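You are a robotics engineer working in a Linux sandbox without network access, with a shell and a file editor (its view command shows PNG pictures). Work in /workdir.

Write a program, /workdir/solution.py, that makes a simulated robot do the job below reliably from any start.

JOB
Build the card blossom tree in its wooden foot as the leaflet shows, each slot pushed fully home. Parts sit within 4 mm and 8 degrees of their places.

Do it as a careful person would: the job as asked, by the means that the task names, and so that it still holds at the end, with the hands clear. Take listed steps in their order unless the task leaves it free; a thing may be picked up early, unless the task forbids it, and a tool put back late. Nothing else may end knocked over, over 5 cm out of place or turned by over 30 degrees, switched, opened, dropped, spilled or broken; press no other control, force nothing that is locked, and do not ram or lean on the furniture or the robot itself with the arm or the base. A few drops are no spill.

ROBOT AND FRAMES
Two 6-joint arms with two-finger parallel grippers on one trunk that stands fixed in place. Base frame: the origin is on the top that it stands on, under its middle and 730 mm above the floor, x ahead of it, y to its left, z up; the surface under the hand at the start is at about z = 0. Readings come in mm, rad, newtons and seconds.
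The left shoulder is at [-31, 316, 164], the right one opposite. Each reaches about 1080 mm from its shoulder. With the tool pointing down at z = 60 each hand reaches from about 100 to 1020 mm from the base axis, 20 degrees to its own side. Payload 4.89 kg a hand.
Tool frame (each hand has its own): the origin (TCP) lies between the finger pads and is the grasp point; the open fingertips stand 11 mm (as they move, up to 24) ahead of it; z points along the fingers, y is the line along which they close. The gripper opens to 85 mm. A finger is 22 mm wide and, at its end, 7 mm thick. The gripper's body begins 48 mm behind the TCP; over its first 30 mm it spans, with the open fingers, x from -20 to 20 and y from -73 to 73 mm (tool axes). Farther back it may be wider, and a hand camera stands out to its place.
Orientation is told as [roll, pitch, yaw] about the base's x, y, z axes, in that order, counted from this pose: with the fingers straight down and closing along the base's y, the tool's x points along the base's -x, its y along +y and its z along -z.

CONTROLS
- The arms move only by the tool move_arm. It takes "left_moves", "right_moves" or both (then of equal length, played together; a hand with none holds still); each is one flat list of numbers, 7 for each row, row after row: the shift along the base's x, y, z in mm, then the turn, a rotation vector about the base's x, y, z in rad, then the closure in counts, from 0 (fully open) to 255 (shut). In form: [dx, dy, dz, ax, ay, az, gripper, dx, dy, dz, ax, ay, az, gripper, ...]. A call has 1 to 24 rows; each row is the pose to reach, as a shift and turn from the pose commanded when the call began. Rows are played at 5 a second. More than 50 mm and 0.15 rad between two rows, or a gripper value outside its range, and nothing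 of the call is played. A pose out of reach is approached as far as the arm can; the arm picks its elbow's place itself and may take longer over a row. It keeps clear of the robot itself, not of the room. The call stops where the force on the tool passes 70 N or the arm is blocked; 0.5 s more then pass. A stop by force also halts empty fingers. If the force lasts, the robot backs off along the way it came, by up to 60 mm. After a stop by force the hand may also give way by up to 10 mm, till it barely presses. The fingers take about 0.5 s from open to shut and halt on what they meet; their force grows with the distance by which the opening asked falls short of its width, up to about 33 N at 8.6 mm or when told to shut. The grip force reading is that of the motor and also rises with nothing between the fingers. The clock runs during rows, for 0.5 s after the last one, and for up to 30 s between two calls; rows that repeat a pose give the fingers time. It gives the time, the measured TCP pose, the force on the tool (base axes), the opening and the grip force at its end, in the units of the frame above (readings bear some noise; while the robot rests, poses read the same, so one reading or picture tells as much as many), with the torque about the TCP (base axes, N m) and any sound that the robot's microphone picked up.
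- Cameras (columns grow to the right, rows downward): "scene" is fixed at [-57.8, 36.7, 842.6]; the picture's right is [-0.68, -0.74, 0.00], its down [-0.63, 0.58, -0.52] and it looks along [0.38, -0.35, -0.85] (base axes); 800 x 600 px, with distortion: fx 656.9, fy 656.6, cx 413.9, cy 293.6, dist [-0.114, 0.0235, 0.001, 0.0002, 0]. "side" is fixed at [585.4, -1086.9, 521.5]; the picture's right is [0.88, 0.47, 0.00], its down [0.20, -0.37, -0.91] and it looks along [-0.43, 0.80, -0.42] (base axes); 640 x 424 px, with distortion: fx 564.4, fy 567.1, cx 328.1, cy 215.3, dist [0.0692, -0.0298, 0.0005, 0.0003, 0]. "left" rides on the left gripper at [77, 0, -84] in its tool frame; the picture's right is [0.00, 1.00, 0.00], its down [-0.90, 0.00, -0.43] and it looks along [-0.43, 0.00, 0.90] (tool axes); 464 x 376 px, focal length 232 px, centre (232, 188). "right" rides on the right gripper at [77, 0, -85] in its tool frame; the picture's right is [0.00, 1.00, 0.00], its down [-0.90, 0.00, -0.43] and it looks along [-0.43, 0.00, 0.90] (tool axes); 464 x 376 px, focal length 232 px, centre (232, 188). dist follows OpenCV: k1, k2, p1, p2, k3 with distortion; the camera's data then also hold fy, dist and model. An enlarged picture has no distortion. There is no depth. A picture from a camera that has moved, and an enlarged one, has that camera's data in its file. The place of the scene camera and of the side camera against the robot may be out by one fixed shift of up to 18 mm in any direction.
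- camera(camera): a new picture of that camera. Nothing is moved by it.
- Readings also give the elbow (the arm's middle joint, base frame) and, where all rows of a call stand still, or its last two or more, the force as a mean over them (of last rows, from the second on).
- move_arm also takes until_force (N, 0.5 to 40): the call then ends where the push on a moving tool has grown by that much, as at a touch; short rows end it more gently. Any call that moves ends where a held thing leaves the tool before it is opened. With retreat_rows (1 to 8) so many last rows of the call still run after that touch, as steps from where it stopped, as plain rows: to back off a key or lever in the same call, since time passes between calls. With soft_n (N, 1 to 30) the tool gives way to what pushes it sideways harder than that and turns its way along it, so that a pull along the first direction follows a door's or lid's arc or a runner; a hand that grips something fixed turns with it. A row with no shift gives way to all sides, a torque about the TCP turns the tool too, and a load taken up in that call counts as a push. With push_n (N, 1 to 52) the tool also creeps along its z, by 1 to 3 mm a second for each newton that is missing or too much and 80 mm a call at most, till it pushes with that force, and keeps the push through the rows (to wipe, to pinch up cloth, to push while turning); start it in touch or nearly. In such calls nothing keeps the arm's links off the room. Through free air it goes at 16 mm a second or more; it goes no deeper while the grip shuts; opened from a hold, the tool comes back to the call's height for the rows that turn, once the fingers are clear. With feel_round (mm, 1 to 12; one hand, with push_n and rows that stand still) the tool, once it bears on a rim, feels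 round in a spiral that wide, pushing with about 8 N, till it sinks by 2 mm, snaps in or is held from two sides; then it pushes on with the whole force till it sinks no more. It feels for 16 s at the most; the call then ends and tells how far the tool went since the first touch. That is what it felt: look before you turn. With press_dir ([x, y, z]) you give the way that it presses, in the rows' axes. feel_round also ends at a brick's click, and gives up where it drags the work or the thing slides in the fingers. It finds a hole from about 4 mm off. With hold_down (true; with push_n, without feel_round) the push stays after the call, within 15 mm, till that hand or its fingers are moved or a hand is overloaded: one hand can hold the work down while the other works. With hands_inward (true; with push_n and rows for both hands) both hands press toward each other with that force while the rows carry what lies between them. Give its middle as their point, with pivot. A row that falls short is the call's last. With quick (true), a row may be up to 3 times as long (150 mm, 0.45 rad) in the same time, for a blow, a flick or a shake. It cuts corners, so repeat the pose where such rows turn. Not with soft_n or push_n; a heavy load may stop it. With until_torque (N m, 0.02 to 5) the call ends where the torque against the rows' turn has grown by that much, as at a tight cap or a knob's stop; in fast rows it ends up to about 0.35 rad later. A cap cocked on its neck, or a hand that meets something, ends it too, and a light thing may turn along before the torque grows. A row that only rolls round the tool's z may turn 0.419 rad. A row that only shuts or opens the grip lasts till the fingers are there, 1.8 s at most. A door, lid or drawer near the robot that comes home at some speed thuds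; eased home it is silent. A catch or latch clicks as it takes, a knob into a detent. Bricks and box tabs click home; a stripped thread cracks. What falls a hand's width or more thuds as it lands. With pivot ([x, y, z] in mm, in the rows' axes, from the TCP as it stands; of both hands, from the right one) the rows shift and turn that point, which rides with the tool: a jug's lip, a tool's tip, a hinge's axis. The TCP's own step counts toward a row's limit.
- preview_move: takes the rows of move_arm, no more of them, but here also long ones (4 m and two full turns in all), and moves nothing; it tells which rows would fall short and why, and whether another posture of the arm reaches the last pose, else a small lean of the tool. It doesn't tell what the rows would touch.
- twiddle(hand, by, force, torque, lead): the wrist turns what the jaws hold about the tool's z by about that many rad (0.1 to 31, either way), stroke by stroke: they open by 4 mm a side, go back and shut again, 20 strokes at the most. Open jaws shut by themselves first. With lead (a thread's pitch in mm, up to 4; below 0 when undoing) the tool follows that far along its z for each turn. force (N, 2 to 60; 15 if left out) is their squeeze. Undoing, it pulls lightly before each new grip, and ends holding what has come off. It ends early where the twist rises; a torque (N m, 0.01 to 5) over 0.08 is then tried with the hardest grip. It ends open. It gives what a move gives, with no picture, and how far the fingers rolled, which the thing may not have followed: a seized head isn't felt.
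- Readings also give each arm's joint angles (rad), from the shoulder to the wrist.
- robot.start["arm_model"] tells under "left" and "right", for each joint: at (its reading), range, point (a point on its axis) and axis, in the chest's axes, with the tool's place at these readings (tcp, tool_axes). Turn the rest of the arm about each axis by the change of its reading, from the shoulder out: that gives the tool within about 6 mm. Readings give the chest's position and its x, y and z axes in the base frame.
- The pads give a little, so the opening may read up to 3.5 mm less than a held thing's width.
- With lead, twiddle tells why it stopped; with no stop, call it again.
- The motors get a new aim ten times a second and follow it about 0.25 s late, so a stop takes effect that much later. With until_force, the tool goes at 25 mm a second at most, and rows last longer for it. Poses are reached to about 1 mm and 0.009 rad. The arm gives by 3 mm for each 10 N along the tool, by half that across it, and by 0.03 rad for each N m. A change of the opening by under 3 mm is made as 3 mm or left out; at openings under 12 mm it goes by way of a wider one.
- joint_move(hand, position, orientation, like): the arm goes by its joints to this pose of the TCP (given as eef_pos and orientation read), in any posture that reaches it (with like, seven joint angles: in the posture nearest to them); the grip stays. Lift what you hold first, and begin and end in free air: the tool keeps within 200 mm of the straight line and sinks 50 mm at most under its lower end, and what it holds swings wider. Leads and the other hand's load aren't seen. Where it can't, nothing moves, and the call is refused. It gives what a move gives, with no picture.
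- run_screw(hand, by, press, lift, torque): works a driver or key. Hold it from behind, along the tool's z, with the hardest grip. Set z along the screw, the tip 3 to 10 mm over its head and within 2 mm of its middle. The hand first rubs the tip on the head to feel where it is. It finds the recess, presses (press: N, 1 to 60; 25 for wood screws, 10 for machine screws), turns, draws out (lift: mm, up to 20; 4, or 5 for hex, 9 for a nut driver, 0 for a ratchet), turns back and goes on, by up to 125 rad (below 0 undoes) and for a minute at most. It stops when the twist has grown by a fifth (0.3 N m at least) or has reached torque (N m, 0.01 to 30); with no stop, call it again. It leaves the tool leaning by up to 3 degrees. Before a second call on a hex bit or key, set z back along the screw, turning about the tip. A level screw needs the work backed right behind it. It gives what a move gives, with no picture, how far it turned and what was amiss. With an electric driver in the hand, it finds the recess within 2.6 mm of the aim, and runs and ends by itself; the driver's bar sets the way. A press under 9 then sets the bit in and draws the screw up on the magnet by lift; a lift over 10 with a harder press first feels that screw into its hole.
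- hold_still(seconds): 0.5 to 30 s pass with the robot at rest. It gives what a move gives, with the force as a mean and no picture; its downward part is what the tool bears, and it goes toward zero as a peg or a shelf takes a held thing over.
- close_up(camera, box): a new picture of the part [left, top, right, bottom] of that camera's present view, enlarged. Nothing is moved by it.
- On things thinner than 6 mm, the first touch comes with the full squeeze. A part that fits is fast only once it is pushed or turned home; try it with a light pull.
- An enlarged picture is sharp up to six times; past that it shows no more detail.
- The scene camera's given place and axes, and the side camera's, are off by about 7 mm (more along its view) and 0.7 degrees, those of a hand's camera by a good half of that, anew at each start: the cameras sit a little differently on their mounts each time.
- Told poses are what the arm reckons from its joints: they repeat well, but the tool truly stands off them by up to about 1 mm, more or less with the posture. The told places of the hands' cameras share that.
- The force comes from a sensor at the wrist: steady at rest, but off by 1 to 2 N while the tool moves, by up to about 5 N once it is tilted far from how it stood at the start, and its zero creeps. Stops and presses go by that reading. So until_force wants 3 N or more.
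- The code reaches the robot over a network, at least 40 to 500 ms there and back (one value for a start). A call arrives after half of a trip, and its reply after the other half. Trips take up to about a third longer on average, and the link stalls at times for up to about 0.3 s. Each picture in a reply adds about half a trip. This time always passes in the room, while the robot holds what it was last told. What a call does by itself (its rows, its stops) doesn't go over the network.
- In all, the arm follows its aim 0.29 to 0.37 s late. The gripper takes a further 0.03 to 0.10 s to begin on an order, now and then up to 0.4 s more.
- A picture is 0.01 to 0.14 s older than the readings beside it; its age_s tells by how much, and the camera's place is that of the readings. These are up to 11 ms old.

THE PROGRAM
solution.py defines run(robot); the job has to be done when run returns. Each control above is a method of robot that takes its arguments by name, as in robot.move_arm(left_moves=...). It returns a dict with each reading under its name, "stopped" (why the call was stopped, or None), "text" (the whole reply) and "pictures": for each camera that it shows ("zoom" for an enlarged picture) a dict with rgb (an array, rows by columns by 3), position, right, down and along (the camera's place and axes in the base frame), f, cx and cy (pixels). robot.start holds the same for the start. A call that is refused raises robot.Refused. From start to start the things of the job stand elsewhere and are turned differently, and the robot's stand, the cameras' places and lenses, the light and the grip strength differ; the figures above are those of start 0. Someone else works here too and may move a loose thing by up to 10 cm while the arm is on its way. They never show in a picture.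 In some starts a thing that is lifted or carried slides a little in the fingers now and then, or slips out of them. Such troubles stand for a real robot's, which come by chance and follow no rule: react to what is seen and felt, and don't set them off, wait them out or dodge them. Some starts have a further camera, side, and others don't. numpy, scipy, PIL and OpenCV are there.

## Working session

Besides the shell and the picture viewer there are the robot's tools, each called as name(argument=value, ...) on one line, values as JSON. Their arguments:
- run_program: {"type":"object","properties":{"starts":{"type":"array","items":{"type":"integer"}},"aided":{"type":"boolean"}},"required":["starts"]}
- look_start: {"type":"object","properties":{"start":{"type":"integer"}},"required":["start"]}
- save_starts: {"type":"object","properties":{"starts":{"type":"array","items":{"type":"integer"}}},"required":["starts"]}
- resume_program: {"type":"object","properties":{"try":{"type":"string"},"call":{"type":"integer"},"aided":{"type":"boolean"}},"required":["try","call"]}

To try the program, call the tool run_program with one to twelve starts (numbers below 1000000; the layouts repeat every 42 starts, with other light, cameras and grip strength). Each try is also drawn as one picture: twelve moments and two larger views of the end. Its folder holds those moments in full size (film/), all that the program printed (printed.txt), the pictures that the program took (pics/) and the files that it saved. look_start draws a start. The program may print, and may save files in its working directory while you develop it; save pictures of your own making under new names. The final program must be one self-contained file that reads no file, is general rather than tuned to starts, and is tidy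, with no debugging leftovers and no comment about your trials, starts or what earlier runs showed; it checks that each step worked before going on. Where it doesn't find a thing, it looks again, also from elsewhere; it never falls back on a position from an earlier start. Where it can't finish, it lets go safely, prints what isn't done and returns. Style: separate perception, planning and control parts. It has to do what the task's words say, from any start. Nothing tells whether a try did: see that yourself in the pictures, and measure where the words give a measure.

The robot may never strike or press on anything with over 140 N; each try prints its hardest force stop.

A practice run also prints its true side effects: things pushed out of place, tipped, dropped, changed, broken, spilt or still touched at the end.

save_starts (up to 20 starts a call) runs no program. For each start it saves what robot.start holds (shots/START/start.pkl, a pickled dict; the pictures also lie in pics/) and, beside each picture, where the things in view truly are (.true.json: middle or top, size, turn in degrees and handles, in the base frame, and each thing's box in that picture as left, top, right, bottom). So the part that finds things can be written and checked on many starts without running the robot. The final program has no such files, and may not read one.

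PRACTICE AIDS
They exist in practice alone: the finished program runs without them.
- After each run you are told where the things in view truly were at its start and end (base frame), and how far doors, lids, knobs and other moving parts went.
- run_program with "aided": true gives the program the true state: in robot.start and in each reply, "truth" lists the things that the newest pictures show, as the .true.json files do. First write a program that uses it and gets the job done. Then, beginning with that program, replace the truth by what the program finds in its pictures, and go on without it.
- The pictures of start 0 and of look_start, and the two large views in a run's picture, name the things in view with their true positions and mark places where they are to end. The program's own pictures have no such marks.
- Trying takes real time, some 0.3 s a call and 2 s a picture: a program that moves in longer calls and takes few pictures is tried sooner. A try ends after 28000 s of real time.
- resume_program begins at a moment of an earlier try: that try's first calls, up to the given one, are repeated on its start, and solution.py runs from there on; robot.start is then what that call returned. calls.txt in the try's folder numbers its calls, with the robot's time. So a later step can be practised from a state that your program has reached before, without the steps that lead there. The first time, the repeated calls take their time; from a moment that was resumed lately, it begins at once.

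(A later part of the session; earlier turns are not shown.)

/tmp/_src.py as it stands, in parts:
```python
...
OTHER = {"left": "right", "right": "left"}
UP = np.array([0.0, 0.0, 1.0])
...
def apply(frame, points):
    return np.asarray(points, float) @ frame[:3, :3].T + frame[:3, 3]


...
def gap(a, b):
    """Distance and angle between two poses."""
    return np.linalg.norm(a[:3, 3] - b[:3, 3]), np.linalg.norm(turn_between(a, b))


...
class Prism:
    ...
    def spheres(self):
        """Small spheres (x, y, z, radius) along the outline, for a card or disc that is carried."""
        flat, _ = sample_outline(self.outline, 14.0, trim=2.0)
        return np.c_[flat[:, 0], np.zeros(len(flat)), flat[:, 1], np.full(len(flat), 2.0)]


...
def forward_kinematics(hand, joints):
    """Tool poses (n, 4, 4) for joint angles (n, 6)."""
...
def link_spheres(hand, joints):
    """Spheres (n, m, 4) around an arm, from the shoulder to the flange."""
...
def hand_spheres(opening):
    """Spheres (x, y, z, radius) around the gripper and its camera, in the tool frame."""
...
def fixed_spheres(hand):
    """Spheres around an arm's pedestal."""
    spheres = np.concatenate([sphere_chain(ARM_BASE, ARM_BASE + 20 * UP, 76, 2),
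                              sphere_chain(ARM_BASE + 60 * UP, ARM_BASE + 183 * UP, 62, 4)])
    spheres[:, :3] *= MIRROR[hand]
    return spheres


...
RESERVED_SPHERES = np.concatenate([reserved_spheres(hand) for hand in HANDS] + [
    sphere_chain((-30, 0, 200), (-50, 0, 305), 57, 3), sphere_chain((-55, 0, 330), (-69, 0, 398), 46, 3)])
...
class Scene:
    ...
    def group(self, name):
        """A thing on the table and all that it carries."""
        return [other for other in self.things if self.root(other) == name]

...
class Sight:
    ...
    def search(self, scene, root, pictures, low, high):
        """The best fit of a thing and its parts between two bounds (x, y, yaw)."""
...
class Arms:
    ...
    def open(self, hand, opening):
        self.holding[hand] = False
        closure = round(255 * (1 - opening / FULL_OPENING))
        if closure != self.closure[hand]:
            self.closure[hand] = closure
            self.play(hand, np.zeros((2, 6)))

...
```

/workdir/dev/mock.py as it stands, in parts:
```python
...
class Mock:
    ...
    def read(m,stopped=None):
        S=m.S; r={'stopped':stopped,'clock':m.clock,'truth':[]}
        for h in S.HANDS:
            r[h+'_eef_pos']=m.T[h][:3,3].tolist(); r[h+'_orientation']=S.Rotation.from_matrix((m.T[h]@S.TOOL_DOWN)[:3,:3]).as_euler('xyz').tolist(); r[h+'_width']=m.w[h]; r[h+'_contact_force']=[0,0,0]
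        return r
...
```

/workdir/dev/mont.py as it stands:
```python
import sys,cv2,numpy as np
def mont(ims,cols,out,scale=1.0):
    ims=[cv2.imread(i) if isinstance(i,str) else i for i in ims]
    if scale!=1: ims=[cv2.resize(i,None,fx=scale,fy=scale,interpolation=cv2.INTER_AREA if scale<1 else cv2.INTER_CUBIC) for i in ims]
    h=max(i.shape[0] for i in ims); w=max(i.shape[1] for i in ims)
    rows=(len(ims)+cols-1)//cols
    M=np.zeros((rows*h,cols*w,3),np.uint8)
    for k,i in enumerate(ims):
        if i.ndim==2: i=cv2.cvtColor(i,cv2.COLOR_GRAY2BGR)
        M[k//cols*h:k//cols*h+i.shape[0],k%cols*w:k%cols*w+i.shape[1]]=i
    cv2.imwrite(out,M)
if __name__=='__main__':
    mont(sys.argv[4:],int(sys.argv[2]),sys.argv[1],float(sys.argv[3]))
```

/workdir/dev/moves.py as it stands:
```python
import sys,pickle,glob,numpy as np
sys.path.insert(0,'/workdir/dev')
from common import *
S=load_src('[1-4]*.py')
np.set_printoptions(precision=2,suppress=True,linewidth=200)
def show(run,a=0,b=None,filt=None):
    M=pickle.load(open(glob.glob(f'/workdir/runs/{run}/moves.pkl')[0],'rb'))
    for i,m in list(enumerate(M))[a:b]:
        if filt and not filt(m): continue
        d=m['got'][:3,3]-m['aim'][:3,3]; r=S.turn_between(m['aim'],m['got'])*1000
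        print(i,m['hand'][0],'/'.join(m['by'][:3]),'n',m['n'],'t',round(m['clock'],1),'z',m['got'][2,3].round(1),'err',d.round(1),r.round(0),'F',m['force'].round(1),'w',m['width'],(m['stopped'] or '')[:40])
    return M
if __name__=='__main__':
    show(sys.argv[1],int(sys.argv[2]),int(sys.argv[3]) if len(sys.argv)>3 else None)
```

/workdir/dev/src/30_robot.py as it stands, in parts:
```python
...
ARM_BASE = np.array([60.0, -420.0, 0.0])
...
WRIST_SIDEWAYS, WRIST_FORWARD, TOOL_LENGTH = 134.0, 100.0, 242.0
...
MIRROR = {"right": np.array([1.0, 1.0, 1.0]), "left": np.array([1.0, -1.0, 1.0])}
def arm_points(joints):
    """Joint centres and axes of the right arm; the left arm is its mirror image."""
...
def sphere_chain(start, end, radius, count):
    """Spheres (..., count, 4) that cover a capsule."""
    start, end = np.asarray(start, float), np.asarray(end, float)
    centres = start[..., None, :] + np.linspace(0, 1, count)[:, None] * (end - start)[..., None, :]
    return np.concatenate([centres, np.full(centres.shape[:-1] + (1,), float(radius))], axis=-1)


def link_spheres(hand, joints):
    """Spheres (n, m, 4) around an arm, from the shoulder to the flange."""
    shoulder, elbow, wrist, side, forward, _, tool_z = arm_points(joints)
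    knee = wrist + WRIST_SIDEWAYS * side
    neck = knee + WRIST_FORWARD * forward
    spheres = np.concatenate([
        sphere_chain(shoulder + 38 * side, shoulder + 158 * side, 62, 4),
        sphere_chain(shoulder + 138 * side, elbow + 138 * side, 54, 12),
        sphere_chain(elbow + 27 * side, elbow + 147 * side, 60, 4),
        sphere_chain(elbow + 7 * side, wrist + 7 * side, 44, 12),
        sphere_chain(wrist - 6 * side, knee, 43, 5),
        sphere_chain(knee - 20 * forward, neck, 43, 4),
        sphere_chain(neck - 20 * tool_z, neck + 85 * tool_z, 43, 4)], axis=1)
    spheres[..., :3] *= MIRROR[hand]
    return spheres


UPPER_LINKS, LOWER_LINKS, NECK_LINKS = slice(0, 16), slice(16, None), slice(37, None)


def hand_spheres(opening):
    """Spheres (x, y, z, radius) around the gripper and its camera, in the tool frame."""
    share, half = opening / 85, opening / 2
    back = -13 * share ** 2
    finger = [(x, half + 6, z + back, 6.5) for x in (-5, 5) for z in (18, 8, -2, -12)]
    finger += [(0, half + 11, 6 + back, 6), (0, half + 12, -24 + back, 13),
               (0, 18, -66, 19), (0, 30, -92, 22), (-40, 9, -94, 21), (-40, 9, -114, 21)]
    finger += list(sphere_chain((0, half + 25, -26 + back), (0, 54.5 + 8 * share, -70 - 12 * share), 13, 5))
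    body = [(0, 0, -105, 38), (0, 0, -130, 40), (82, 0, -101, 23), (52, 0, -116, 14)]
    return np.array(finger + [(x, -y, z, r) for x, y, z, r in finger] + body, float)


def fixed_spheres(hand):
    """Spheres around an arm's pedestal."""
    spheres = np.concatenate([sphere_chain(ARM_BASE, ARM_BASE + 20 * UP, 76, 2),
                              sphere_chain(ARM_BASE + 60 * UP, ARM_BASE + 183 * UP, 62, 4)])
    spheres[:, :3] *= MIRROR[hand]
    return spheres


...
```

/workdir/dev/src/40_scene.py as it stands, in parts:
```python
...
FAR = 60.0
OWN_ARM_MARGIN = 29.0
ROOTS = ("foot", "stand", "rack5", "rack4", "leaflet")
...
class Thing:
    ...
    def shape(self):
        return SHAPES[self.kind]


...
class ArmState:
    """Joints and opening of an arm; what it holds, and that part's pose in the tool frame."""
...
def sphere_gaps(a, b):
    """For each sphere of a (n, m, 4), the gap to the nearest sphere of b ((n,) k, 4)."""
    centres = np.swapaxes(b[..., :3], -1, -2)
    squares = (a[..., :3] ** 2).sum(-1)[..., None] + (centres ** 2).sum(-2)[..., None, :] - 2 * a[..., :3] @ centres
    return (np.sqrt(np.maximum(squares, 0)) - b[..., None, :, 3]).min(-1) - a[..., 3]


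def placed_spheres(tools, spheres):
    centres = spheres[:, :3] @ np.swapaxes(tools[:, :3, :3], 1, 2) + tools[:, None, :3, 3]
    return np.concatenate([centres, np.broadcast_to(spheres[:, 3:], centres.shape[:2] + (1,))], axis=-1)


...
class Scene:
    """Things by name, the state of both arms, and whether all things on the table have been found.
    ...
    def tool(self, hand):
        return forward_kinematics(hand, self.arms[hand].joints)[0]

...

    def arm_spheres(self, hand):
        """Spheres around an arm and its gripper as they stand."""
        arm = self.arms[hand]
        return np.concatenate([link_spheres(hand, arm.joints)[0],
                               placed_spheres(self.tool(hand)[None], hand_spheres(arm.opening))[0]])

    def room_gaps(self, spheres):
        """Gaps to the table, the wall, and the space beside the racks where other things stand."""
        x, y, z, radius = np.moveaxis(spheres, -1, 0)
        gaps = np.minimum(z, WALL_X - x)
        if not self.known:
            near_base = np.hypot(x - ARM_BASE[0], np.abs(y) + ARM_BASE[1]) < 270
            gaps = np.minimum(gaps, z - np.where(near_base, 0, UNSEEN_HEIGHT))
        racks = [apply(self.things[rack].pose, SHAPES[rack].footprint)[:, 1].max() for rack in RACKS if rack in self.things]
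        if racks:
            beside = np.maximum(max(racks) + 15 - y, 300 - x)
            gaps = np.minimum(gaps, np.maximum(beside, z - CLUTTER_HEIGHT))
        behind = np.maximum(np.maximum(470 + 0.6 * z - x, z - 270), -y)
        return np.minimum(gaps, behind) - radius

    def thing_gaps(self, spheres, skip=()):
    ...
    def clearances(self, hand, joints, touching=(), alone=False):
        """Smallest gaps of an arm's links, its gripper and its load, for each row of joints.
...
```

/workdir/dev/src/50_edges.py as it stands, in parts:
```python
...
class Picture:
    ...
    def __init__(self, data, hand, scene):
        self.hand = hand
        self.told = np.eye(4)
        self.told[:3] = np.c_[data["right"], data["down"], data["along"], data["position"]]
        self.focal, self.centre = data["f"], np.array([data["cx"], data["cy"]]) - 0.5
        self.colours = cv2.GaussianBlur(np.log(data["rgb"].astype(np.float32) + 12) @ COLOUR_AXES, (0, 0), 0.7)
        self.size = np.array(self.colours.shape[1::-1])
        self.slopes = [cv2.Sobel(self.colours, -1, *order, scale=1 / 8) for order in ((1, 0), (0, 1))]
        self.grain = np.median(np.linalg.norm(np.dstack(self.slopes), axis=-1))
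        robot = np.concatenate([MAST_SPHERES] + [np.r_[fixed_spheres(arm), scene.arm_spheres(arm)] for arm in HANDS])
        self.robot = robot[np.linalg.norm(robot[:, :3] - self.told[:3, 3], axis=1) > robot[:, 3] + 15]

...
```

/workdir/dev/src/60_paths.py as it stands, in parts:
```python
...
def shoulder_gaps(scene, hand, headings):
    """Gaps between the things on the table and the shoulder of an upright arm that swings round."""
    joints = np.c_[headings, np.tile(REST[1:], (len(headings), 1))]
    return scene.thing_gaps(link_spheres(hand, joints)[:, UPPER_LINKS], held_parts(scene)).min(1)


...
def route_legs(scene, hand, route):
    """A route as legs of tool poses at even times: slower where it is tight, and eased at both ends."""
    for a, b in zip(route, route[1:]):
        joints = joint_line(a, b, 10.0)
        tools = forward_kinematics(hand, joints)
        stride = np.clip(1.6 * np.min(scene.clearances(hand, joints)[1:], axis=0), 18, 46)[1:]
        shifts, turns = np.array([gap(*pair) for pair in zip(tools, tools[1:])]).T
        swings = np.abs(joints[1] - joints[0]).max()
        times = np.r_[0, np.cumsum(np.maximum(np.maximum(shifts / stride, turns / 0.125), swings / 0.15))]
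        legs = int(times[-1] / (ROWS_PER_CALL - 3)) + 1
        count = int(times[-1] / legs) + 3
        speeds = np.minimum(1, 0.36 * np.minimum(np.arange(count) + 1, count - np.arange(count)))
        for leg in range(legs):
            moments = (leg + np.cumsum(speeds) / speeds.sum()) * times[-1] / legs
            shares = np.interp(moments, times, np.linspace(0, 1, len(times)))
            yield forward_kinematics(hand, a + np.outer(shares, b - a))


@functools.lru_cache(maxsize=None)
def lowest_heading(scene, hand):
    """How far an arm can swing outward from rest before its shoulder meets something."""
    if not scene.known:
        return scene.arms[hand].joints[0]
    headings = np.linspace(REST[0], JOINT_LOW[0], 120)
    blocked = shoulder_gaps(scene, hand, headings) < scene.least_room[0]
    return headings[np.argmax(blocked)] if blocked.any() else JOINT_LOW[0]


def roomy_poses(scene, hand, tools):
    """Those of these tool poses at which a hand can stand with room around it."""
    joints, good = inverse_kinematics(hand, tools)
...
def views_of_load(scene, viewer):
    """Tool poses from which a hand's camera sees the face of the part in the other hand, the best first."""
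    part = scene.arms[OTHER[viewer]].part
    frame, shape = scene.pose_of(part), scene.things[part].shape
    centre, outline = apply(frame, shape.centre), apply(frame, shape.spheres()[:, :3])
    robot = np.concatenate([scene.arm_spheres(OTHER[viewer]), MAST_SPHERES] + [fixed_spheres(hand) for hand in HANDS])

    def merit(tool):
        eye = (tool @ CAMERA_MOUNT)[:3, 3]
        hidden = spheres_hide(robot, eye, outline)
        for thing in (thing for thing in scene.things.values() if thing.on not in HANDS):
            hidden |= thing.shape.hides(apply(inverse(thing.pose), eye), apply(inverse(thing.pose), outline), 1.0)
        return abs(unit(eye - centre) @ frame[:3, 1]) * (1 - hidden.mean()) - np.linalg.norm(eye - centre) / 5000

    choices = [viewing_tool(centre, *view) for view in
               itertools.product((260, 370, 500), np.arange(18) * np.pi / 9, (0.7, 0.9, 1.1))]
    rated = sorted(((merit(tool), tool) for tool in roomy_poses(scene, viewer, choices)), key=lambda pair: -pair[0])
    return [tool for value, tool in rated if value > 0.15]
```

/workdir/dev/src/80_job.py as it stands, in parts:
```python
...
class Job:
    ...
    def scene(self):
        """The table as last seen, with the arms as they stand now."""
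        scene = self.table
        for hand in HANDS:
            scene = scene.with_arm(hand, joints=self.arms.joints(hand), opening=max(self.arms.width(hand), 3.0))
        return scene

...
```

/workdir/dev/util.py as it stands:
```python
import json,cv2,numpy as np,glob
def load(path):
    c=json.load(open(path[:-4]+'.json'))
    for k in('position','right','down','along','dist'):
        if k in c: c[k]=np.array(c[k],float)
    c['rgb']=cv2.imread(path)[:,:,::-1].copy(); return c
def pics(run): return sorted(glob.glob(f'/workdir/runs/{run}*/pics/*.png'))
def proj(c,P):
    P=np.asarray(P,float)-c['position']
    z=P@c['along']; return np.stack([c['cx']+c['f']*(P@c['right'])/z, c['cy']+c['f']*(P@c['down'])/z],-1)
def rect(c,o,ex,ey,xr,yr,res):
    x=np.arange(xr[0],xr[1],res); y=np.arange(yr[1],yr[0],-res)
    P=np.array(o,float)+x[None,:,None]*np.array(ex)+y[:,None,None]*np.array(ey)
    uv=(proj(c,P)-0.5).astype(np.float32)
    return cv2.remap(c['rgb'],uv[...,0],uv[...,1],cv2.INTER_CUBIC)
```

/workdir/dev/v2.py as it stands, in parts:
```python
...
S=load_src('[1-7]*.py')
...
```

resume_program(try="022_start44", call=94)

```text
start 44: the program ran to its end; ended at 443 s after 81 calls; force stops 0; side effects: trunk low is still touched; trunk tall is still touched; picture: runs/026_start44/film.png
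truly, at the start (base frame, mm): tree foot middle [205.0, -332.0, 16.0], turned -21.0 degrees; short trunk card middle [279.0, -546.0, 93.0], turned -90.0 degrees; tall trunk card middle [349.0, -545.0, 113.0], turned -90.0 degrees; blossom disc middle [74.0, -174.0, 35.0], turned -74.0 degrees; blossom disc middle [110.0, -164.0, 35.0], turned -74.0 degrees; blossom disc middle [147.0, -154.0, 35.0], turned -74.0 degrees; blossom disc middle [184.0, -143.0, 35.0], turned -74.0 degrees; blossom disc middle [220.0, -133.0, 35.0], turned -74.0 degrees; blossom disc middle [296.0, -92.0, 35.0], turned -78.0 degrees; blossom disc middle [333.0, -84.0, 35.0], turned -78.0 degrees; blossom disc middle [370.0, -76.0, 35.0], turned -78.0 degrees; blossom disc middle [407.0, -68.0, 35.0], turned -78.0 degrees; leaflet middle [508.0, -371.0, 133.0], turned -84.0 degrees; blossom rack middle [351.0, -80.0, 12.0], turned -78.0 degrees; middle post middle [325.0, 93.0, 72.0], turned 90.0 degrees; trunk stand middle [313.0, -546.0, 15.0], turned -90.0 degrees
truly, at the end (base frame, mm): tree foot middle [204.0, -332.0, 16.0], turned -21.0 degrees; short trunk card middle [195.0, -210.0, 148.0], turned -123.0 degrees; tall trunk card middle [-13.0, -196.0, 567.0], turned 20.0 degrees; blossom disc middle [74.0, -174.0, 35.0], turned -74.0 degrees; blossom disc middle [110.0, -164.0, 35.0], turned -74.0 degrees; blossom disc middle [147.0, -154.0, 35.0], turned -74.0 degrees; blossom disc middle [184.0, -143.0, 35.0], turned -74.0 degrees; blossom disc middle [220.0, -133.0, 35.0], turned -74.0 degrees; blossom disc middle [296.0, -92.0, 35.0], turned -78.0 degrees; blossom disc middle [333.0, -84.0, 35.0], turned -78.0 degrees; blossom disc middle [370.0, -76.0, 35.0], turned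 -78.0 degrees; blossom disc middle [407.0, -68.0, 35.0], turned -78.0 degrees; blossom rack middle [147.0, -154.0, 12.0], turned -74.0 degrees; blossom rack middle [351.0, -80.0, 12.0], turned -78.0 degrees; caddy knob middle [215.0, 83.0, 19.0], turned 90.0 degrees; leaflet middle [508.0, -371.0, 133.0], turned -84.0 degrees
2.1 az 0.2 z 99.0 r 69.5 True [0.0, -1.3, -0.3] 2.9
2.1 az 0.2 z 135.0 r 72.0 True [2.3, -0.2, -0.5] 2.9
2.1 az 0.2 z 165.0 r 72.5 True [1.1, -0.2, -0.4] 2.9
2.1 az 0.2 z 210.0 r 60.1 False [0.3, -0.6, -1.0] 2.9
2.1 135 -0.9 none
2.1 az 1.0 z 134.0 r 73.3 True [0.8, 1.2, -0.8] 2.9
2.85 az 0.2 z 100.0 r 68.2 True [0.5, -0.9, 0.2] 2.9
2.85 az 0.2 z 135.0 r 73.8 True [1.3, -0.5, -0.3] 2.9
2.85 az 0.2 z 165.0 r 73.5 True [2.0, -0.7, 0.3] 2.9
2.85 az 0.2 z 210.0 r 62.7 False [3.3, 0.5, 0.1] 2.9
2.85 135 -0.9 none
2.85 az 1.0 z 135.0 r 71.9 True [0.8, 0.3, -0.4] 2.9
1.2 az 0.2 z 100.0 r 67.3 True [0.8, -0.6, 0.5] 2.9
1.2 az 0.2 z 135.0 r 73.7 True [1.5, -0.2, -0.7] 2.9
1.2 az 0.2 z 165.0 r 73.9 True [1.6, -0.6, -0.8] 2.9
1.2 az 0.2 z 210.0 r 59.9 False [0.6, -0.6, -0.1] 2.9
1.2 135 -0.9 none
1.2 az 1.0 z 135.0 r 77.4 True [0.8, 0.2, -0.8] 2.9
```

```bash
cd /workdir; ls dev; python - <<'E'
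import pickle,re,collections
out=pickle.load(open('/workdir/runs/020_start40/prev.pkl','rb'))
print(len(out)); c=collections.Counter(re.sub(r'[-\d.]+','#',o[3])[:260] for o in out)
for k,v in c.most_common(8): print(v,k)
print([o[3] for o in out if 'itself' in o[3] or 'own' in o[3]][0][:600])
E
```

```text
build.sh
common.py
feas.py
lib0.py
mock.py
mont.py
moves.py
outline.py
src
stub_aided.py
t_cal.py
t_find.py
t_head.py
t_hover.py
t_kin.py
t_leaf.py
t_map.py
t_mask.py
t_plan.py
t_shape.py
t_survey.py
t_views.py
t_why.py
topview.py
util.py
v2.py
vis.py
x_log.py
x_prev.py
x_prev_an.py
x_prev_an2.py
x_prev_an3.py
x_prev_an4.py
x_prev_an5.py
x_prev_chk.py
x_probe.py
x_settle.py
1400
612 every row is in reach
41 left hand would fall short: row #, #, # (row #: the arm would meet the robot's body; short by # mm and # rad; no clear posture reaches the last pose from here; it does with the tool turned by [#, #, #] rad about the base axes)
39 left hand would fall short: row #, # (row #: the arm would meet the robot's body; short by # mm and # rad; no clear posture reaches the last pose from here; it does with the tool turned by [#, #, #] rad about the base axes)
28 right hand would fall short: row #, #, #, # (row #: the arm would meet the robot's body; short by # mm and # rad; no clear posture reaches the last pose from here; it does with the tool turned by [#, #, #] rad about the base axes)
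27 left hand would fall short: row #, #, #, #, # (row #: the arm would meet the other arm; short by # mm and # rad; no clear posture reaches the last pose from here)
27 right hand would fall short: row #, #, # (row #: the arm would meet the robot's body; short by # mm and # rad; no clear posture reaches the last pose from here; it does with the tool turned by [#, #, #] rad about the base axes)
25 left hand would fall short: row #, #, #, #, #, #, #, #, #, #, #, #, #, #, #, #, #, #, # (row #: joint # at its end (# is at the shoulder); short by # mm and # rad; another posture of the arm reaches the last pose)
25 right hand would fall short: row #, # (row #: the arm would meet the robot's body; short by # mm and # rad; no clear posture reaches the last pose from here; it does with the tool turned by [#, #, #] rad about the base axes)Traceback (most recent call last):
  File "<stdin>", line 5, in <module>
IndexError: list index out of range
```

```bash
cd /workdir; cat dev/x_prev_chk.py; cat dev/t_plan.py; cat dev/t_why.py
```

```text
from x_prev_an import *
def g(h,q,qo):
    sc=S.Scene({}, {h:S.ArmState(q,17.),S.OTHER[h]:S.ArmState(qo,17.)})
    return (np.array(sc.clearances(h,q))[:2,0]-[8,2])
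bad=[(h,q.round(2),why[-4:],g(h,q,qo).round(0),round(d)) for h,q,qo,why,r,d,_ in B if 'joint' not in why and g(h,q,qo).min()>0]
print(len(bad),len(B)); 
for b in bad: print(b)
from common import *
S=load_src('[1-46]*.py'); from S import *
def gname(g,kind):
    T=g.tool; deep=kind!='disc' and abs(apply(T,[0,0,5])[0])<0.01 and round(apply(T,[0,0,5])[2]) in (110,185); tip=apply(T,[0,0,5 if deep else 12 if kind!='disc' else 29]); lean=round(np.degrees(np.arctan2(-T[0,2],-T[2,2])))
    return 'D'*int(deep)+(f'{round(tip[0])}/' if round(tip[0]) else '')+(f'{lean}' if lean else '')
def desc(sc,steps):
    o=[]
    for st in steps:
        h=st.hand[0].upper()
        if type(st) is Pick: k=sc.things[st.part].kind; o.append(h+(k[0] if k!='disc' else '')+gname(st.grasp,k))
        elif isinstance(st,Place): o.append('.' if sc.things[st.part].kind!='disc' else '')
        else: r=after(sc,steps[:steps.index(st)] if 0 else steps[:[x is st for x in steps].index(True)]).root(st.part); P=sc.things[r].pose; o.append(f'{h}:{r}{(st.goal-P)[:2,3].round()}{round(np.degrees(wrap(yaw_of(st.goal)-yaw_of(P))))}'+gname(st.grasp,sc.things[st.part].kind).join('()'))
    return ' '.join(x for x in o if x)
if __name__=='__main__':
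  for s in (map(int,sys.argv[1:]) if len(sys.argv)>1 else LAYOUTS):
    sc,d=true_scene(S,s); t=time.time()
    c=0; steps=plan_job(sc) or []
    print(s,'%.1f (%.0fs)'%(c,time.time()-t),desc(sc,steps),flush=True)
from common import *
S=load_src('[1-46]*.py'); from S import *
def parts(sc,hand,joints,touching=()):
    arm=sc.arms[hand]; tools=forward_kinematics(hand,joints); links=link_spheres(hand,joints); gr=placed_spheres(tools,hand_spheres(arm.opening))
    robot=np.concatenate([MAST_SPHERES,fixed_spheres(OTHER[hand])]); trunk=np.concatenate([np.broadcast_to(fixed_spheres(hand),(len(joints),6,4)),links],axis=1)
    return {'Lthing':sc.thing_gaps(links).min(1)-8,'Lroom':sc.room_gaps(links).min(1)-8,'Lrobot':sphere_gaps(links,robot).min(1)-8,'Lneck':sphere_gaps(links[:,NECK_LINKS],trunk[:,:22]).min(1),'Lres':sphere_gaps(links[:,LOWER_LINKS],RESERVED_SPHERES[-6:]).min(1)-2,
      'Gthing':sc.thing_gaps(gr).min(1)-2,'Groom':sc.room_gaps(gr).min(1)-2,'Grobot':sphere_gaps(gr,robot).min(1)-2,'Gres':sphere_gaps(gr,RESERVED_SPHERES).min(1)-2,'Gown':sphere_gaps(gr,trunk[:,:41]).min(1)-OWN_ARM_MARGIN-2}
def why(sc,name):
    th=sc.things[name]; G=GRASPS[th.kind]; o=[]
    for hand in HANDS:
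        tools=th.pose@np.array([g.tool for g in G]); j,ok=inverse_kinematics(hand,tools)
        if not ok.any(): o.append(hand[0]+':noIK'); continue
        P=parts(sc.with_arm(hand,opening=17.),hand,j); P['head']=(j[:,0]-lowest_heading(sc,hand))*200
        M=np.array(list(P.values())); w=np.where(ok,M.min(0),-999); b=w.argmax(); T=G[b].tool
        o.append(f"{hand[0]}:{w[b]:.0f}{list(P)[M[:,b].argmin()]}@{round(np.degrees(np.arctan2(-T[0,2],-T[2,2])))}/{access(sc,hand,name,G[b])[0]:.0f}")
    return ' '.join(o)
if __name__=='__main__':
  for s in map(int,sys.argv[1:]):
    sc,d=true_scene(S,s); f=sc.things['foot'].pose; st=sc.things['stand'].pose
    print(s,'foot',f[:2,3].round(),round(np.degrees(yaw_of(f))),'dist',np.linalg.norm(f[:3,3]-ARM_BASE).round(),'stand',st[:2,3].round(),round(np.degrees(yaw_of(st))),'racks',sc.things['rack5'].pose[:2,3].round(),sc.things['rack4'].pose[:2,3].round())
    for c in CARDS: print('   ',c,why(sc,c))
    t=with_cards_in(sc,0)
    for tip in TIPS[:4]:
        x=t.seated('rack5.0',tip.card,tip.seat()); w=why(x,'rack5.0')
        print('   ',x.things['rack5.0'].pose[:2,3].round(),w)
    print('    pushes',[(p[1][0].hand[0],p[1][0].shift[:2].round().tolist()) for p in foot_pushes(sc)])
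```

```bash
cd /workdir; export OMP_NUM_THREADS=1 OPENBLAS_NUM_THREADS=1; cat dev/x_prev_an.py; python - <<'E'
import re
p='/workdir/dev/src/30_robot.py'; s=open(p).read()
old=s[s.index('    spheres = np.concatenate([\n        sphere_chain(shoulder + 38'):s.index('    spheres[..., :3] *= MIRROR[hand]\n    return spheres\n\n\nUPPER')]
new='''    spheres = np.concatenate([
        sphere_chain(shoulder + 65 * side, elbow + 70 * side, 60, 2),
        sphere_chain(shoulder + 138 * side, elbow + 138 * side, 85, 12),
        sphere_chain(elbow + 7 * side, wrist + 7 * side, 70, 12),
        sphere_chain(wrist + 70 * side, knee, 44, 3),
        sphere_chain(knee - 20 * forward, neck, 44, 4),
        sphere_chain(neck - 20 * tool_z, neck + 85 * tool_z, 43, 4)], axis=1)
'''
s=s.replace(old,new)
s=s.replace('UPPER_LINKS, LOWER_LINKS, NECK_LINKS = slice(0, 16), slice(16, None), slice(37, None)','UPPER_ARM_LINKS, FOREARM_LINKS, WRIST_LINKS = slice(0, 14), slice(14, 26), slice(26, None)')
s=s.replace('sphere_chain(ARM_BASE + 60 * UP, ARM_BASE + 183 * UP, 62, 4)])','sphere_chain(ARM_BASE + 60 * UP, ARM_BASE + 90 * UP, 66, 2),\n                              sphere_chain(ARM_BASE + 128 * UP, ARM_BASE + 168 * UP, 75, 3)])')
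open(p,'w').write(s)
E
```

```text
import sys,re,collections; sys.path.insert(0,'/workdir/dev')
from moves import *
D=pickle.load(open('/workdir/runs/020_start40/prev.pkl','rb'))
cnt=collections.Counter(); B=[]; FREE=[]
for h,Q,qo,txt in D:
    m=re.search(r'\(row (\d+): ([^;]*); short by ([\d.]+) mm and ([\d.]+) rad',txt)
    if not m:
        cnt[txt[:40]]+=1
        if 'every row' in txt: FREE+= [(h,q,qo) for q in Q[6:]]
        continue
    cnt[m.group(2)]+=1
    r=int(m.group(1))-1
    FREE+=[(h,q,qo) for q in Q[6:r]]
    if r>0:
        T=S.forward_kinematics(h,Q[r-1:r+1]); d,a=S.gap(*T); sh=1-float(m.group(3))/max(d,1e-6)
        B.append((h,Q[r-1]+np.clip(sh,0,1)*(Q[r]-Q[r-1]),qo,m.group(2),r,d,Q[r]))
if __name__=='__main__':
    print(cnt); print([t for _,_,_,t in D if 'fall' in t][:3])
    def pairs(h,q,qo):
        L=S.link_spheres(h,q)[0]; hs=S.hand_spheres(17.); G=np.c_[S.apply(S.forward_kinematics(h,q)[0],hs[:,:3]),hs[:,3]]; o=S.OTHER[h]
        R={}
        for an,A,bn,Bb in [('upper',L[:20],'mast',S.MAST_SPHERES),('fore',L[20:],'mast',S.MAST_SPHERES),('hand',G,'mast',S.MAST_SPHERES),
              ('fore',L[20:],'ped',S.fixed_spheres(o)),('hand',G,'ped',S.fixed_spheres(o)),('link',L,'olink',S.link_spheres(o,qo)[0]),('hand',G,'olink',S.link_spheres(o,qo)[0]),
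              ('wrist',L[37:],'own',np.r_[S.fixed_spheres(h),L[:16]]),('hand',G,'own',np.r_[S.fixed_spheres(h),L[:35]])]:
            Dd=np.linalg.norm(A[:,None,:3]-Bb[None,:,:3],axis=-1)-A[:,None,3]-Bb[None,:,3]; R[an+'-'+bn]=Dd.min()
        return R
    G=collections.defaultdict(list)
    for h,q,qo,why,r,d,_ in B:
        R=pairs(h,q,qo); k=min(R,key=lambda k:R[k]-(25 if k=='upper-mast' else 0)); G[(h,why,k)].append(R[k])
    for k in sorted(G): print(k,len(G[k]),np.percentile(G[k],[0,10,50,90,100]).round(0))
```

```bash
cd /workdir/dev; export OMP_NUM_THREADS=1 OPENBLAS_NUM_THREADS=1; cat > x_prev_an6.py <<'E'
import sys,re,collections; sys.path.insert(0,'/workdir/dev')
from v2 import *
D=pickle.load(open('/workdir/runs/020_start40/prev.pkl','rb')); B=[]; FREE=[]
for h,Q,qo,txt in D:
    m=re.search(r'\(row (\d+): ([^;]*); short by ([\d.]+) mm and ([\d.]+) rad',txt)
    if not m:
        if 'every row' in txt: FREE+= [(h,Q[-1],qo)]
        continue
    r=int(m.group(1))-1
    if r>0 and 'joint' not in m.group(2):
        T=S.forward_kinematics(h,Q[r-1:r+1]); d,a=S.gap(*T); sh=1-float(m.group(3))/max(d,1e-6)
        B.append((h,Q[r-1]+np.clip(sh,0,1)*(Q[r]-Q[r-1]),qo,m.group(2),r,d,Q[r])); FREE.append((h,Q[r-1],qo))
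hs=S.hand_spheres(17.)
def pairs(h,q,qo):
    L=S.link_spheres(h,q)[0]; G=np.c_[S.apply(S.forward_kinematics(h,q)[0],hs[:,:3]),hs[:,3]]; o=S.OTHER[h]; R={}; LO=S.link_spheres(o,qo)[0]
    F=S.fixed_spheres(h); FO=S.fixed_spheres(o); body=S.RESERVED_SPHERES[-6:]
    parts=dict(upper=L[:14],fore=L[14:26],wrist=L[26:],hand=G)
    others=dict(mast=S.MAST_SPHERES,body=body,base=np.r_[F[:4],FO[:4]],ped=np.r_[F[4:],FO[4:]],olink=LO,upper=L[:14],fore=L[14:26])
    for an,A in parts.items():
        for bn,Bb in others.items():
            if (an,bn) in (('upper','base'),('upper','ped'),('upper','upper'),('upper','fore'),('fore','upper'),('fore','fore'),('wrist','fore')): continue
            R[an+'-'+bn]=(np.linalg.norm(A[:,None,:3]-Bb[None,:,:3],axis=-1)-A[:,None,3]-Bb[None,:,3]).min()
    return R
if __name__=='__main__':
    PF=[pairs(*f) for f in FREE]; PB=[pairs(*b[:3]) for b in B]
    low={k:np.percentile([p[k] for p in PF],0.3) for k in PF[0]}
    G=collections.defaultdict(list)
    for p in PB: k=min(p,key=lambda k:p[k]-min(low[k],25)); G[k].append(p[k])
    for k in low: print(k,'free min',np.sort([p[k] for p in PF])[[0,2,6]].round(0),'blocked',len(G[k]),np.percentile(G[k],[10,50,90,100]).round(0) if G[k] else '')
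E
python x_prev_an6.py
```

```text
upper-mast free min [-41. -37. -30.] blocked 7 [-23. -21.   1.   2.]
upper-body free min [-57. -53. -41.] blocked 27 [-32. -25. -21. -19.]
upper-olink free min [303. 332. 351.] blocked 0 
fore-mast free min [-48. -44. -41.] blocked 3 [-46. -37.  -6.   2.]
fore-body free min [-61. -58. -52.] blocked 6 [-60. -58. -32. -16.]
fore-base free min [48. 73. 88.] blocked 0 
fore-ped free min [ 4.  8. 19.] blocked 4 [39. 43. 45. 45.]
fore-olink free min [78. 84. 93.] blocked 0 
wrist-mast free min [-25. -23. -21.] blocked 60 [-23. -17. -11.  27.]
wrist-body free min [-42. -40. -40.] blocked 36 [-41. -36. -32. -30.]
wrist-base free min [35. 50. 60.] blocked 0 
wrist-ped free min [-8. -1.  5.] blocked 7 [-5. -1.  9. 14.]
wrist-olink free min [-1.  5. 10.] blocked 3 [23. 76. 92. 96.]
wrist-upper free min [-8. -0.  8.] blocked 2 [17. 26. 35. 37.]
hand-mast free min [-29. -26. -24.] blocked 58 [-24. -19.  -5.  15.]
hand-body free min [-40. -40. -38.] blocked 92 [-38. -32. -27.  27.]
hand-base free min [ 6.  7. 16.] blocked 31 [ 9. 24. 33. 79.]
hand-ped free min [-10.  -9.  -7.] blocked 181 [-4.  3. 19. 30.]
hand-olink free min [-37. -37. -24.] blocked 10 [-37. -33. -19.  -7.]
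hand-upper free min [-35. -34. -17.] blocked 112 [-7.  1.  5.  7.]
hand-fore free min [-44. -41. -33.] blocked 1 [51. 51. 51. 51.]
```

```bash
cd /workdir/dev; export OMP_NUM_THREADS=1 OPENBLAS_NUM_THREADS=1; python - <<'E'
p='/workdir/dev/src/30_robot.py'; s=open(p).read()
a=s.index('def link_spheres'); b=s.index('def hand_spheres')
s=s[:a]+'''def link_spheres(hand, joints):
    """Spheres (n, m, 4) around an arm's visible shell, from the shoulder to the flange."""
    shoulder, elbow, wrist, side, forward, _, tool_z = arm_points(joints)
    knee = wrist + WRIST_SIDEWAYS * side
    neck = knee + WRIST_FORWARD * forward
    spheres = np.concatenate([
        sphere_chain(shoulder + 38 * side, shoulder + 158 * side, 62, 4),
        sphere_chain(shoulder + 138 * side, elbow + 138 * side, 54, 12),
        sphere_chain(elbow + 27 * side, elbow + 147 * side, 60, 4),
        sphere_chain(elbow + 7 * side, wrist + 7 * side, 44, 12),
        sphere_chain(wrist - 6 * side, knee, 43, 5),
        sphere_chain(knee - 20 * forward, neck, 43, 4),
        sphere_chain(neck - 20 * tool_z, neck + 85 * tool_z, 43, 4)], axis=1)
    spheres[..., :3] *= MIRROR[hand]
    return spheres


UPPER_LINKS, MAIN_LINKS, LOWER_LINKS, NECK_LINKS = slice(0, 16), slice(0, 32), slice(16, None), slice(37, None)


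def padded(links):
    """Link spheres grown to where they meet things, which is well outside the shell of the long links."""
    return links + np.outer(np.repeat((0, 31, 0, 26, 2), (4, 12, 4, 12, 13)), (0, 0, 0, 1))


'''+s[b:]
open(p,'w').write(s)
p='/workdir/dev/src/40_scene.py'; s=open(p).read()
a=s.index('    def arm_spheres'); b=s.index('    def room_gaps')
s=s[:a]+'''    def arm_spheres(self, hand, shell_only=False):
        """Spheres around an arm and its gripper as they stand, and around its pedestal."""
        arm = self.arms[hand]
        links = link_spheres(hand, arm.joints)[0]
        return np.concatenate([links if shell_only else padded(links), pedestal_spheres(hand),
                               placed_spheres(self.tool(hand)[None], hand_spheres(arm.opening))[0]])

'''+s[b:]
a=s.index('        tools = forward_kinematics(hand, joints)\n        links = link_spheres')
s=s[:a]+'''        tools = forward_kinematics(hand, joints)
        shell = link_spheres(hand, joints)
        links = padded(shell)
        gripper = placed_spheres(tools, hand_spheres(arm.opening))
        skip = {arm.part, other.part} if alone else {arm.part}
        other_arm = pedestal_spheres(OTHER[hand]) if alone else self.arm_spheres(OTHER[hand])

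        def outside(spheres, ignored):
            return self.thing_gaps(spheres, ignored), self.room_gaps(spheres), sphere_gaps(spheres, other_arm)

        def least(*gaps):
            return np.min([column.min(1) for column in gaps], axis=0)

        link_gaps = least(*outside(links, skip), sphere_gaps(shell, MAST_SPHERES),
                          sphere_gaps(shell[:, LOWER_LINKS], TRUNK_SPHERES) + 6,
                          sphere_gaps(shell[:, NECK_LINKS], links[:, UPPER_LINKS]) + 8,
                          sphere_gaps(shell[:, NECK_LINKS], pedestal_spheres(hand)) + 8)
        gripper_gaps = least(*outside(gripper, skip), sphere_gaps(gripper, RESERVED_SPHERES),
                             sphere_gaps(gripper, links[:, MAIN_LINKS]) - OWN_ARM_MARGIN,
                             sphere_gaps(gripper, pedestal_spheres(hand)) - 4 * OWN_ARM_MARGIN)
        if not arm.part:
            return link_gaps, gripper_gaps, np.full(len(joints), FAR)
        load = placed_spheres(tools @ arm.hold, self.things[arm.part].shape.spheres())
        return link_gaps, gripper_gaps, least(*outside(load, skip | set(touching)), sphere_gaps(load, links[:, :39]),
                                              sphere_gaps(load, np.r_[MAST_SPHERES, pedestal_spheres(hand)]))
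'''
s=s.replace('OWN_ARM_MARGIN = 29.0','OWN_ARM_MARGIN = 4.0')
open(p,'w').write(s)
p='/workdir/dev/src/30_robot.py'; s=open(p).read()
a=s.index('def fixed_spheres')
s=s[:a]+'''def pedestal_spheres(hand):
    spheres = np.concatenate([sphere_chain(ARM_BASE, ARM_BASE + 20 * UP, 76, 2),
                              sphere_chain(ARM_BASE + 60 * UP, ARM_BASE + 90 * UP, 66, 2),
                              sphere_chain(ARM_BASE + 128 * UP, ARM_BASE + 168 * UP, 75, 3)])
    return spheres * np.r_[MIRROR[hand], 1]


MAST_SPHERES = np.concatenate([sphere_chain((0, 0, 10), (0, 0, 40), 58, 2),
                               sphere_chain((-75, 0, 105), (0, 0, 90), 42, 3),
                               sphere_chain((15, -15, 103), (67, -15, 103), 17, 4),
                               sphere_chain((15, 15, 103), (67, 15, 103), 17, 4),
                               sphere_chain((-15, 0, 130), (-170, 0, 900), 30, 24),
                               sphere_chain((-170, 0, 940), (-130, 0, 1000), 75, 2)])
# The robot keeps its arms out of the first of these spaces, and its grippers out of both.
TRUNK_SPHERES = np.concatenate([sphere_chain((-30, 0, 200), (-50, 0, 305), 57, 3),
                                sphere_chain((-55, 0, 330), (-69, 0, 398), 46, 3)])
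RESERVED_SPHERES = np.concatenate(
    [sphere_chain(ARM_BASE * MIRROR[hand] + low * UP, ARM_BASE * MIRROR[hand] + high * UP, radius, 3)
     for hand in HANDS for low, high, radius in ((0, 85, 102), (150, 183, 81))] + [TRUNK_SPHERES, MAST_SPHERES])
'''
open(p,'w').write(s)
import re
p='/workdir/dev/src/50_edges.py'; s=open(p).read()
s=s.replace("[np.r_[fixed_spheres(arm), scene.arm_spheres(arm)] for arm in HANDS]","[scene.arm_spheres(arm, shell_only=True) for arm in HANDS]"); open(p,'w').write(s)
p='/workdir/dev/src/60_paths.py'; s=open(p).read()
s=s.replace("np.concatenate([scene.arm_spheres(OTHER[viewer]), MAST_SPHERES] + [fixed_spheres(hand) for hand in HANDS])","np.concatenate([scene.arm_spheres(OTHER[viewer], shell_only=True), pedestal_spheres(viewer), MAST_SPHERES])")
s=s.replace("scene.thing_gaps(link_spheres(hand, joints)[:, UPPER_LINKS]","scene.thing_gaps(padded(link_spheres(hand, joints))[:, UPPER_LINKS]"); open(p,'w').write(s)
p='/workdir/dev/src/65_job_plan.py'; s=open(p).read(); s=s.replace('fixed_spheres','pedestal_spheres'); open(p,'w').write(s)
E
cat > x_prev_chk.py <<'E'
from x_prev_an6 import *
def g(h,q,qo):
    sc=S.Scene({}, {h:S.ArmState(q,17.),S.OTHER[h]:S.ArmState(qo,17.)})
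    return (np.array(sc.clearances(h,q))[:2,0]-[8,2])
S.Scene.room_gaps=lambda self,sp: np.full(sp.shape[:-1],60.)
for m in (4.0,2.0,0.0):
    S.OWN_ARM_MARGIN=m
    bad=[(h,q.round(2),why[-4:],g(h,q,qo).round(0),round(d)) for h,q,qo,why,r,d,_ in B if g(h,q,qo).min()>0]
    print(m,len(bad),len(B),'free passing',sum(g(*f).min()>0 for f in FREE),len(FREE))
    if m==4: 
        for b in bad: print(b)
E
python x_prev_chk.py
```

```text
4.0 27 640 free passing 234 1252
('left', array([1.16, 1.44, 0.34, 2.73, 1.59, 2.09]), 'body', array([ 7., 58.]), 23)
('left', array([1.19, 1.28, 0.34, 1.81, 1.64, 2.66]), 'body', array([ 2., 58.]), 13)
('left', array([ 1.03,  0.29,  2.18,  2.36,  0.95, -2.65]), 'body', array([49., 13.]), 12)
('left', array([ 1.31,  0.55,  1.31,  2.3 ,  0.97, -1.91]), ' arm', array([52.,  7.]), 22)
('left', array([ 0.49, -0.84,  2.29,  1.06,  1.85,  1.42]), 'body', array([52.,  6.]), 15)
('left', array([ 1.38,  0.57,  1.06,  2.27,  1.83, -2.35]), 'body', array([52., 58.]), 31)
('left', array([ 0.94, -0.91,  2.43,  1.31,  1.68, -2.52]), 'body', array([52.,  1.]), 25)
('left', array([ 0.36, -1.12,  2.58,  1.54,  1.65, -2.15]), 'body', array([52.,  1.]), 22)
('left', array([ 1.7 ,  0.52,  0.89,  1.  ,  2.35, -1.75]), ' arm', array([20., 20.]), 13)
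('left', array([ 1.45, -0.21,  1.61,  1.36,  1.73, -2.18]), 'body', array([9., 2.]), 19)
('left', array([ 0.94, -0.15,  2.62,  1.78,  2.16,  1.52]), 'body', array([52.,  0.]), 15)
('left', array([ 0.65, -0.03,  2.4 ,  1.56,  1.84, -2.87]), 'body', array([52., 43.]), 27)
('left', array([1.2 , 1.23, 0.74, 2.93, 1.67, 2.82]), 'body', array([ 1., 58.]), 11)
('left', array([ 1.39, -0.05,  1.64,  0.87,  2.04, -2.08]), 'body', array([20., 35.]), 9)
('right', array([-2.12, -0.83,  2.21,  0.81,  1.98, -0.2 ]), 'body', array([52.,  6.]), 14)
('right', array([-0.34, -0.8 ,  2.25,  0.95,  1.78, -1.74]), 'body', array([52.,  0.]), 15)
('right', array([ 0.32, -1.02,  2.67,  1.68,  1.67,  2.48]), 'body', array([40.,  0.]), 15)
('right', array([-2.37, -0.28,  2.66,  1.85,  2.05, -2.  ]), 'body', array([41.,  2.]), 15)
('right', array([-1.99, -0.39,  2.42,  1.31,  1.47, -0.05]), 'body', array([52.,  1.]), 18)
('right', array([-2.27, -0.25,  2.56,  1.52,  1.69, -0.7 ]), 'body', array([52.,  0.]), 25)
('right', array([ 0.74, -0.94,  2.21,  0.79,  1.89,  2.43]), 'body', array([52.,  6.]), 25)
('right', array([ 1.22, -0.06,  1.53,  1.32,  1.25, -2.45]), 'body', array([52., 25.]), 15)
('right', array([-2.89, -1.07,  2.57,  1.43,  1.15, -2.89]), 'body', array([52.,  0.]), 17)
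('right', array([ 1.63, -0.68,  2.26,  0.99,  1.97, -1.86]), 'body', array([52.,  5.]), 17)
('right', array([ 1.19,  1.24,  0.28,  1.01,  1.67, -0.51]), 'body', array([ 2., 35.]), 12)
('right', array([ 1.01, -0.77,  2.67,  1.69,  1.64, -2.17]), 'body', array([40.,  1.]), 16)
('right', array([-1.48, -0.41,  2.26,  0.98,  1.88, -1.45]), 'body', array([52.,  5.]), 11)
2.0 54 640 free passing 263 1252
0.0 79 640 free passing 279 1252
```

```bash
cd /workdir/dev; export OMP_NUM_THREADS=1 OPENBLAS_NUM_THREADS=1; python - <<'E'
p='/workdir/dev/src/40_scene.py'; s=open(p).read()
s=s.replace("sphere_gaps(gripper, links[:, MAIN_LINKS]) - OWN_ARM_MARGIN","sphere_gaps(gripper, shell[:, MAIN_LINKS]) - OWN_ARM_MARGIN").replace("- 4 * OWN_ARM_MARGIN)","- OWN_PEDESTAL_MARGIN)").replace("OWN_ARM_MARGIN = 4.0","OWN_ARM_MARGIN, OWN_PEDESTAL_MARGIN = 29.0, 16.0")
open(p,'w').write(s)
p='/workdir/dev/src/30_robot.py'; s=open(p).read()
s=s.replace("slice(0, 32)","slice(0, 35)"); open(p,'w').write(s)
E
sed -i 's/for m in (4.0,2.0,0.0)/for m in (29.0,)/' x_prev_chk.py; python x_prev_chk.py
(python t_plan.py $(seq 0 20) > /tmp/p1.txt &  python t_plan.py $(seq 21 35) $(seq 37 41) > /tmp/p2.txt; wait); cat /tmp/p1.txt /tmp/p2.txt | cut -c1-200
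```

```text
29.0 17 640 free passing 196 1252
0 0.0 (11s) Rs15 . L:foot[42. -3.]-20(D) RtD . L15 L-15 L-15 L L L15 L-15 L-15 L-15
1 0.0 (8s) Ls-55/-30 . RtD . R-15 L L L L L L L L
2 0.0 (13s) Ls-30 . L:foot[15. 39.]20(D) LtD-45 . L15 L15 L L15 L L L L15 L-15
3 0.0 (5s) Ls-30 . RtD-15 . L15 L15 L L15 L L L15 L15 L
4 0.0 (10s) Ls-30 . L:foot[36. 21.]20(D) LtD-30 . L L L-15 L-15 L L15 L-15 L-15 L
5 0.0 (12s) Rs30 . R:foot[36. 21.]0(D) RtD . L15 L15 L15 L L L L L15 L
6 0.0 (8s) Rs-15 . RtD-45 . L15 L15 R-15 L-15 L L L15 L L
7 0.0 (5s) Ls-30 . RtD . L L L-15 L-15 L L L L15 L-30
8 0.0 (33s) Rs30 . L:foot[42.  2.]-20(D) RtD-15 . L15 R-45 L15 L L L15 L L L
9 0.0 (5s) Ls-30 . RtD . L15 L15 L-15 R-30 L L L15 L15 L
10 0.0 (5s) Rs30 . RtD . L15 L15 L L-15 L L L15 L-15 L
11 0.0 (5s) Ls-30 . RtD . L15 L15 L-15 L-15 L L L15 L15 L-15
12 0.0 (5s) Ls-55/-30 . RtD-15 . L15 L15 L30 L-15 L L L L15 L
13 0.0 (6s) Ls-30 . LtD . L15 L15 L L L L L L15 L
14 0.0 (7s) Ls-30 . LtD . L15 L15 L-15 L15 L L L L15 L
15 0.0 (6s) Ls-30 . RtD . L15 L L L L L L L-15 L
16 0.0 (8s) Ls-30 . RtD . L15 L15 L L15 L L L15 L15 L
17 0.0 (6s) Ls-30 . RtD . L L15 L L-15 L L L L L-15
18 0.0 (10s) Ls-30 . RtD . L15 L15 L L L15 L15 L-15 L-15 L
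19 0.0 (8s) RtD LsD . . L15 L15 R-30 L-15 L L L L L
20 0.0 (24s) Rs55/30 . RtD . L15 R-15 R L15 L15 R R L-15 R-15
21 0.0 (5s) Ls-30 . RtD . L15 L15 L L-15 L L L-15 L-15 L
22 0.0 (25s) Ls-55/-45 RtD30 . . L L15 L15 L-15 L L L15 L15 L
23 0.0 (24s) Rs55/30 . R:foot[19.  9.]-20(D) RtD . L-15 L-15 L-15 L-15 L L L L-15 L
24 0.0 (20s) Ls-55/-30 . L:foot[39. 15.]-20(D) RtD . L15 L15 L-15 L-15 L L15 L15 L-15 L-15
25 0.0 (5s) Rs30 . RtD . R L15 L L R L L L15 L-15
26 0.0 (5s) Rs-30 . RtD . L15 R-15 L L-15 L R-15 L15 L-15 L-15
27 0.0 (5s) L:rack5[42. -6.]0() Ls-30 . RtD . L15 L15 L-15 L L L L L15 L
28 0.0 (6s) Ls-30 . LtD-15 . L15 L L15 L-15 L L L L15 L
29 0.0 (6s) Ls-30 . RtD . L L L L-15 L L L L L-15
30 0.0 (9s) Ls30 . RtD . L15 L15 L L L L L L15 L
31 0.0 (24s) 
32 0.0 (7s) Ls-30 . RtD-30 . L15 L15 L-15 L L L L L15 L
33 0.0 (10s) Rs-30 . R:foot[31. 29.]-20(D) RtD . L15 L15 L-15 L-15 L L L L-15 L
34 0.0 (6s) Ls-30 . LtD-15 . L15 L L L-15 L L L L15 L
35 0.0 (71s) Lt-55/-30 Rs55/30 . . L15 L15 L L L L-15 L-15 L45 L
37 0.0 (8s) Rs-15 . R:foot[37. 19.]20(D) RtD . L15 L15 L L-15 L L L15 L-15 L
38 0.0 (5s) Ls-30 . RtD . L15 L L L-15 L L L L15 L
39 0.0 (6s) RtD15 LsD-15 . . L15 L L L-15 L L L15 L-15 L
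40 0.0 (31s) Ls-55/-30 RtD-15 . L:foot[31. 28.]-20(D) . L L L L L L L R-30 L
41 0.0 (6s) Ls-30 . RtD . L15 L15 L-15 L-15 L L L L15 L
```

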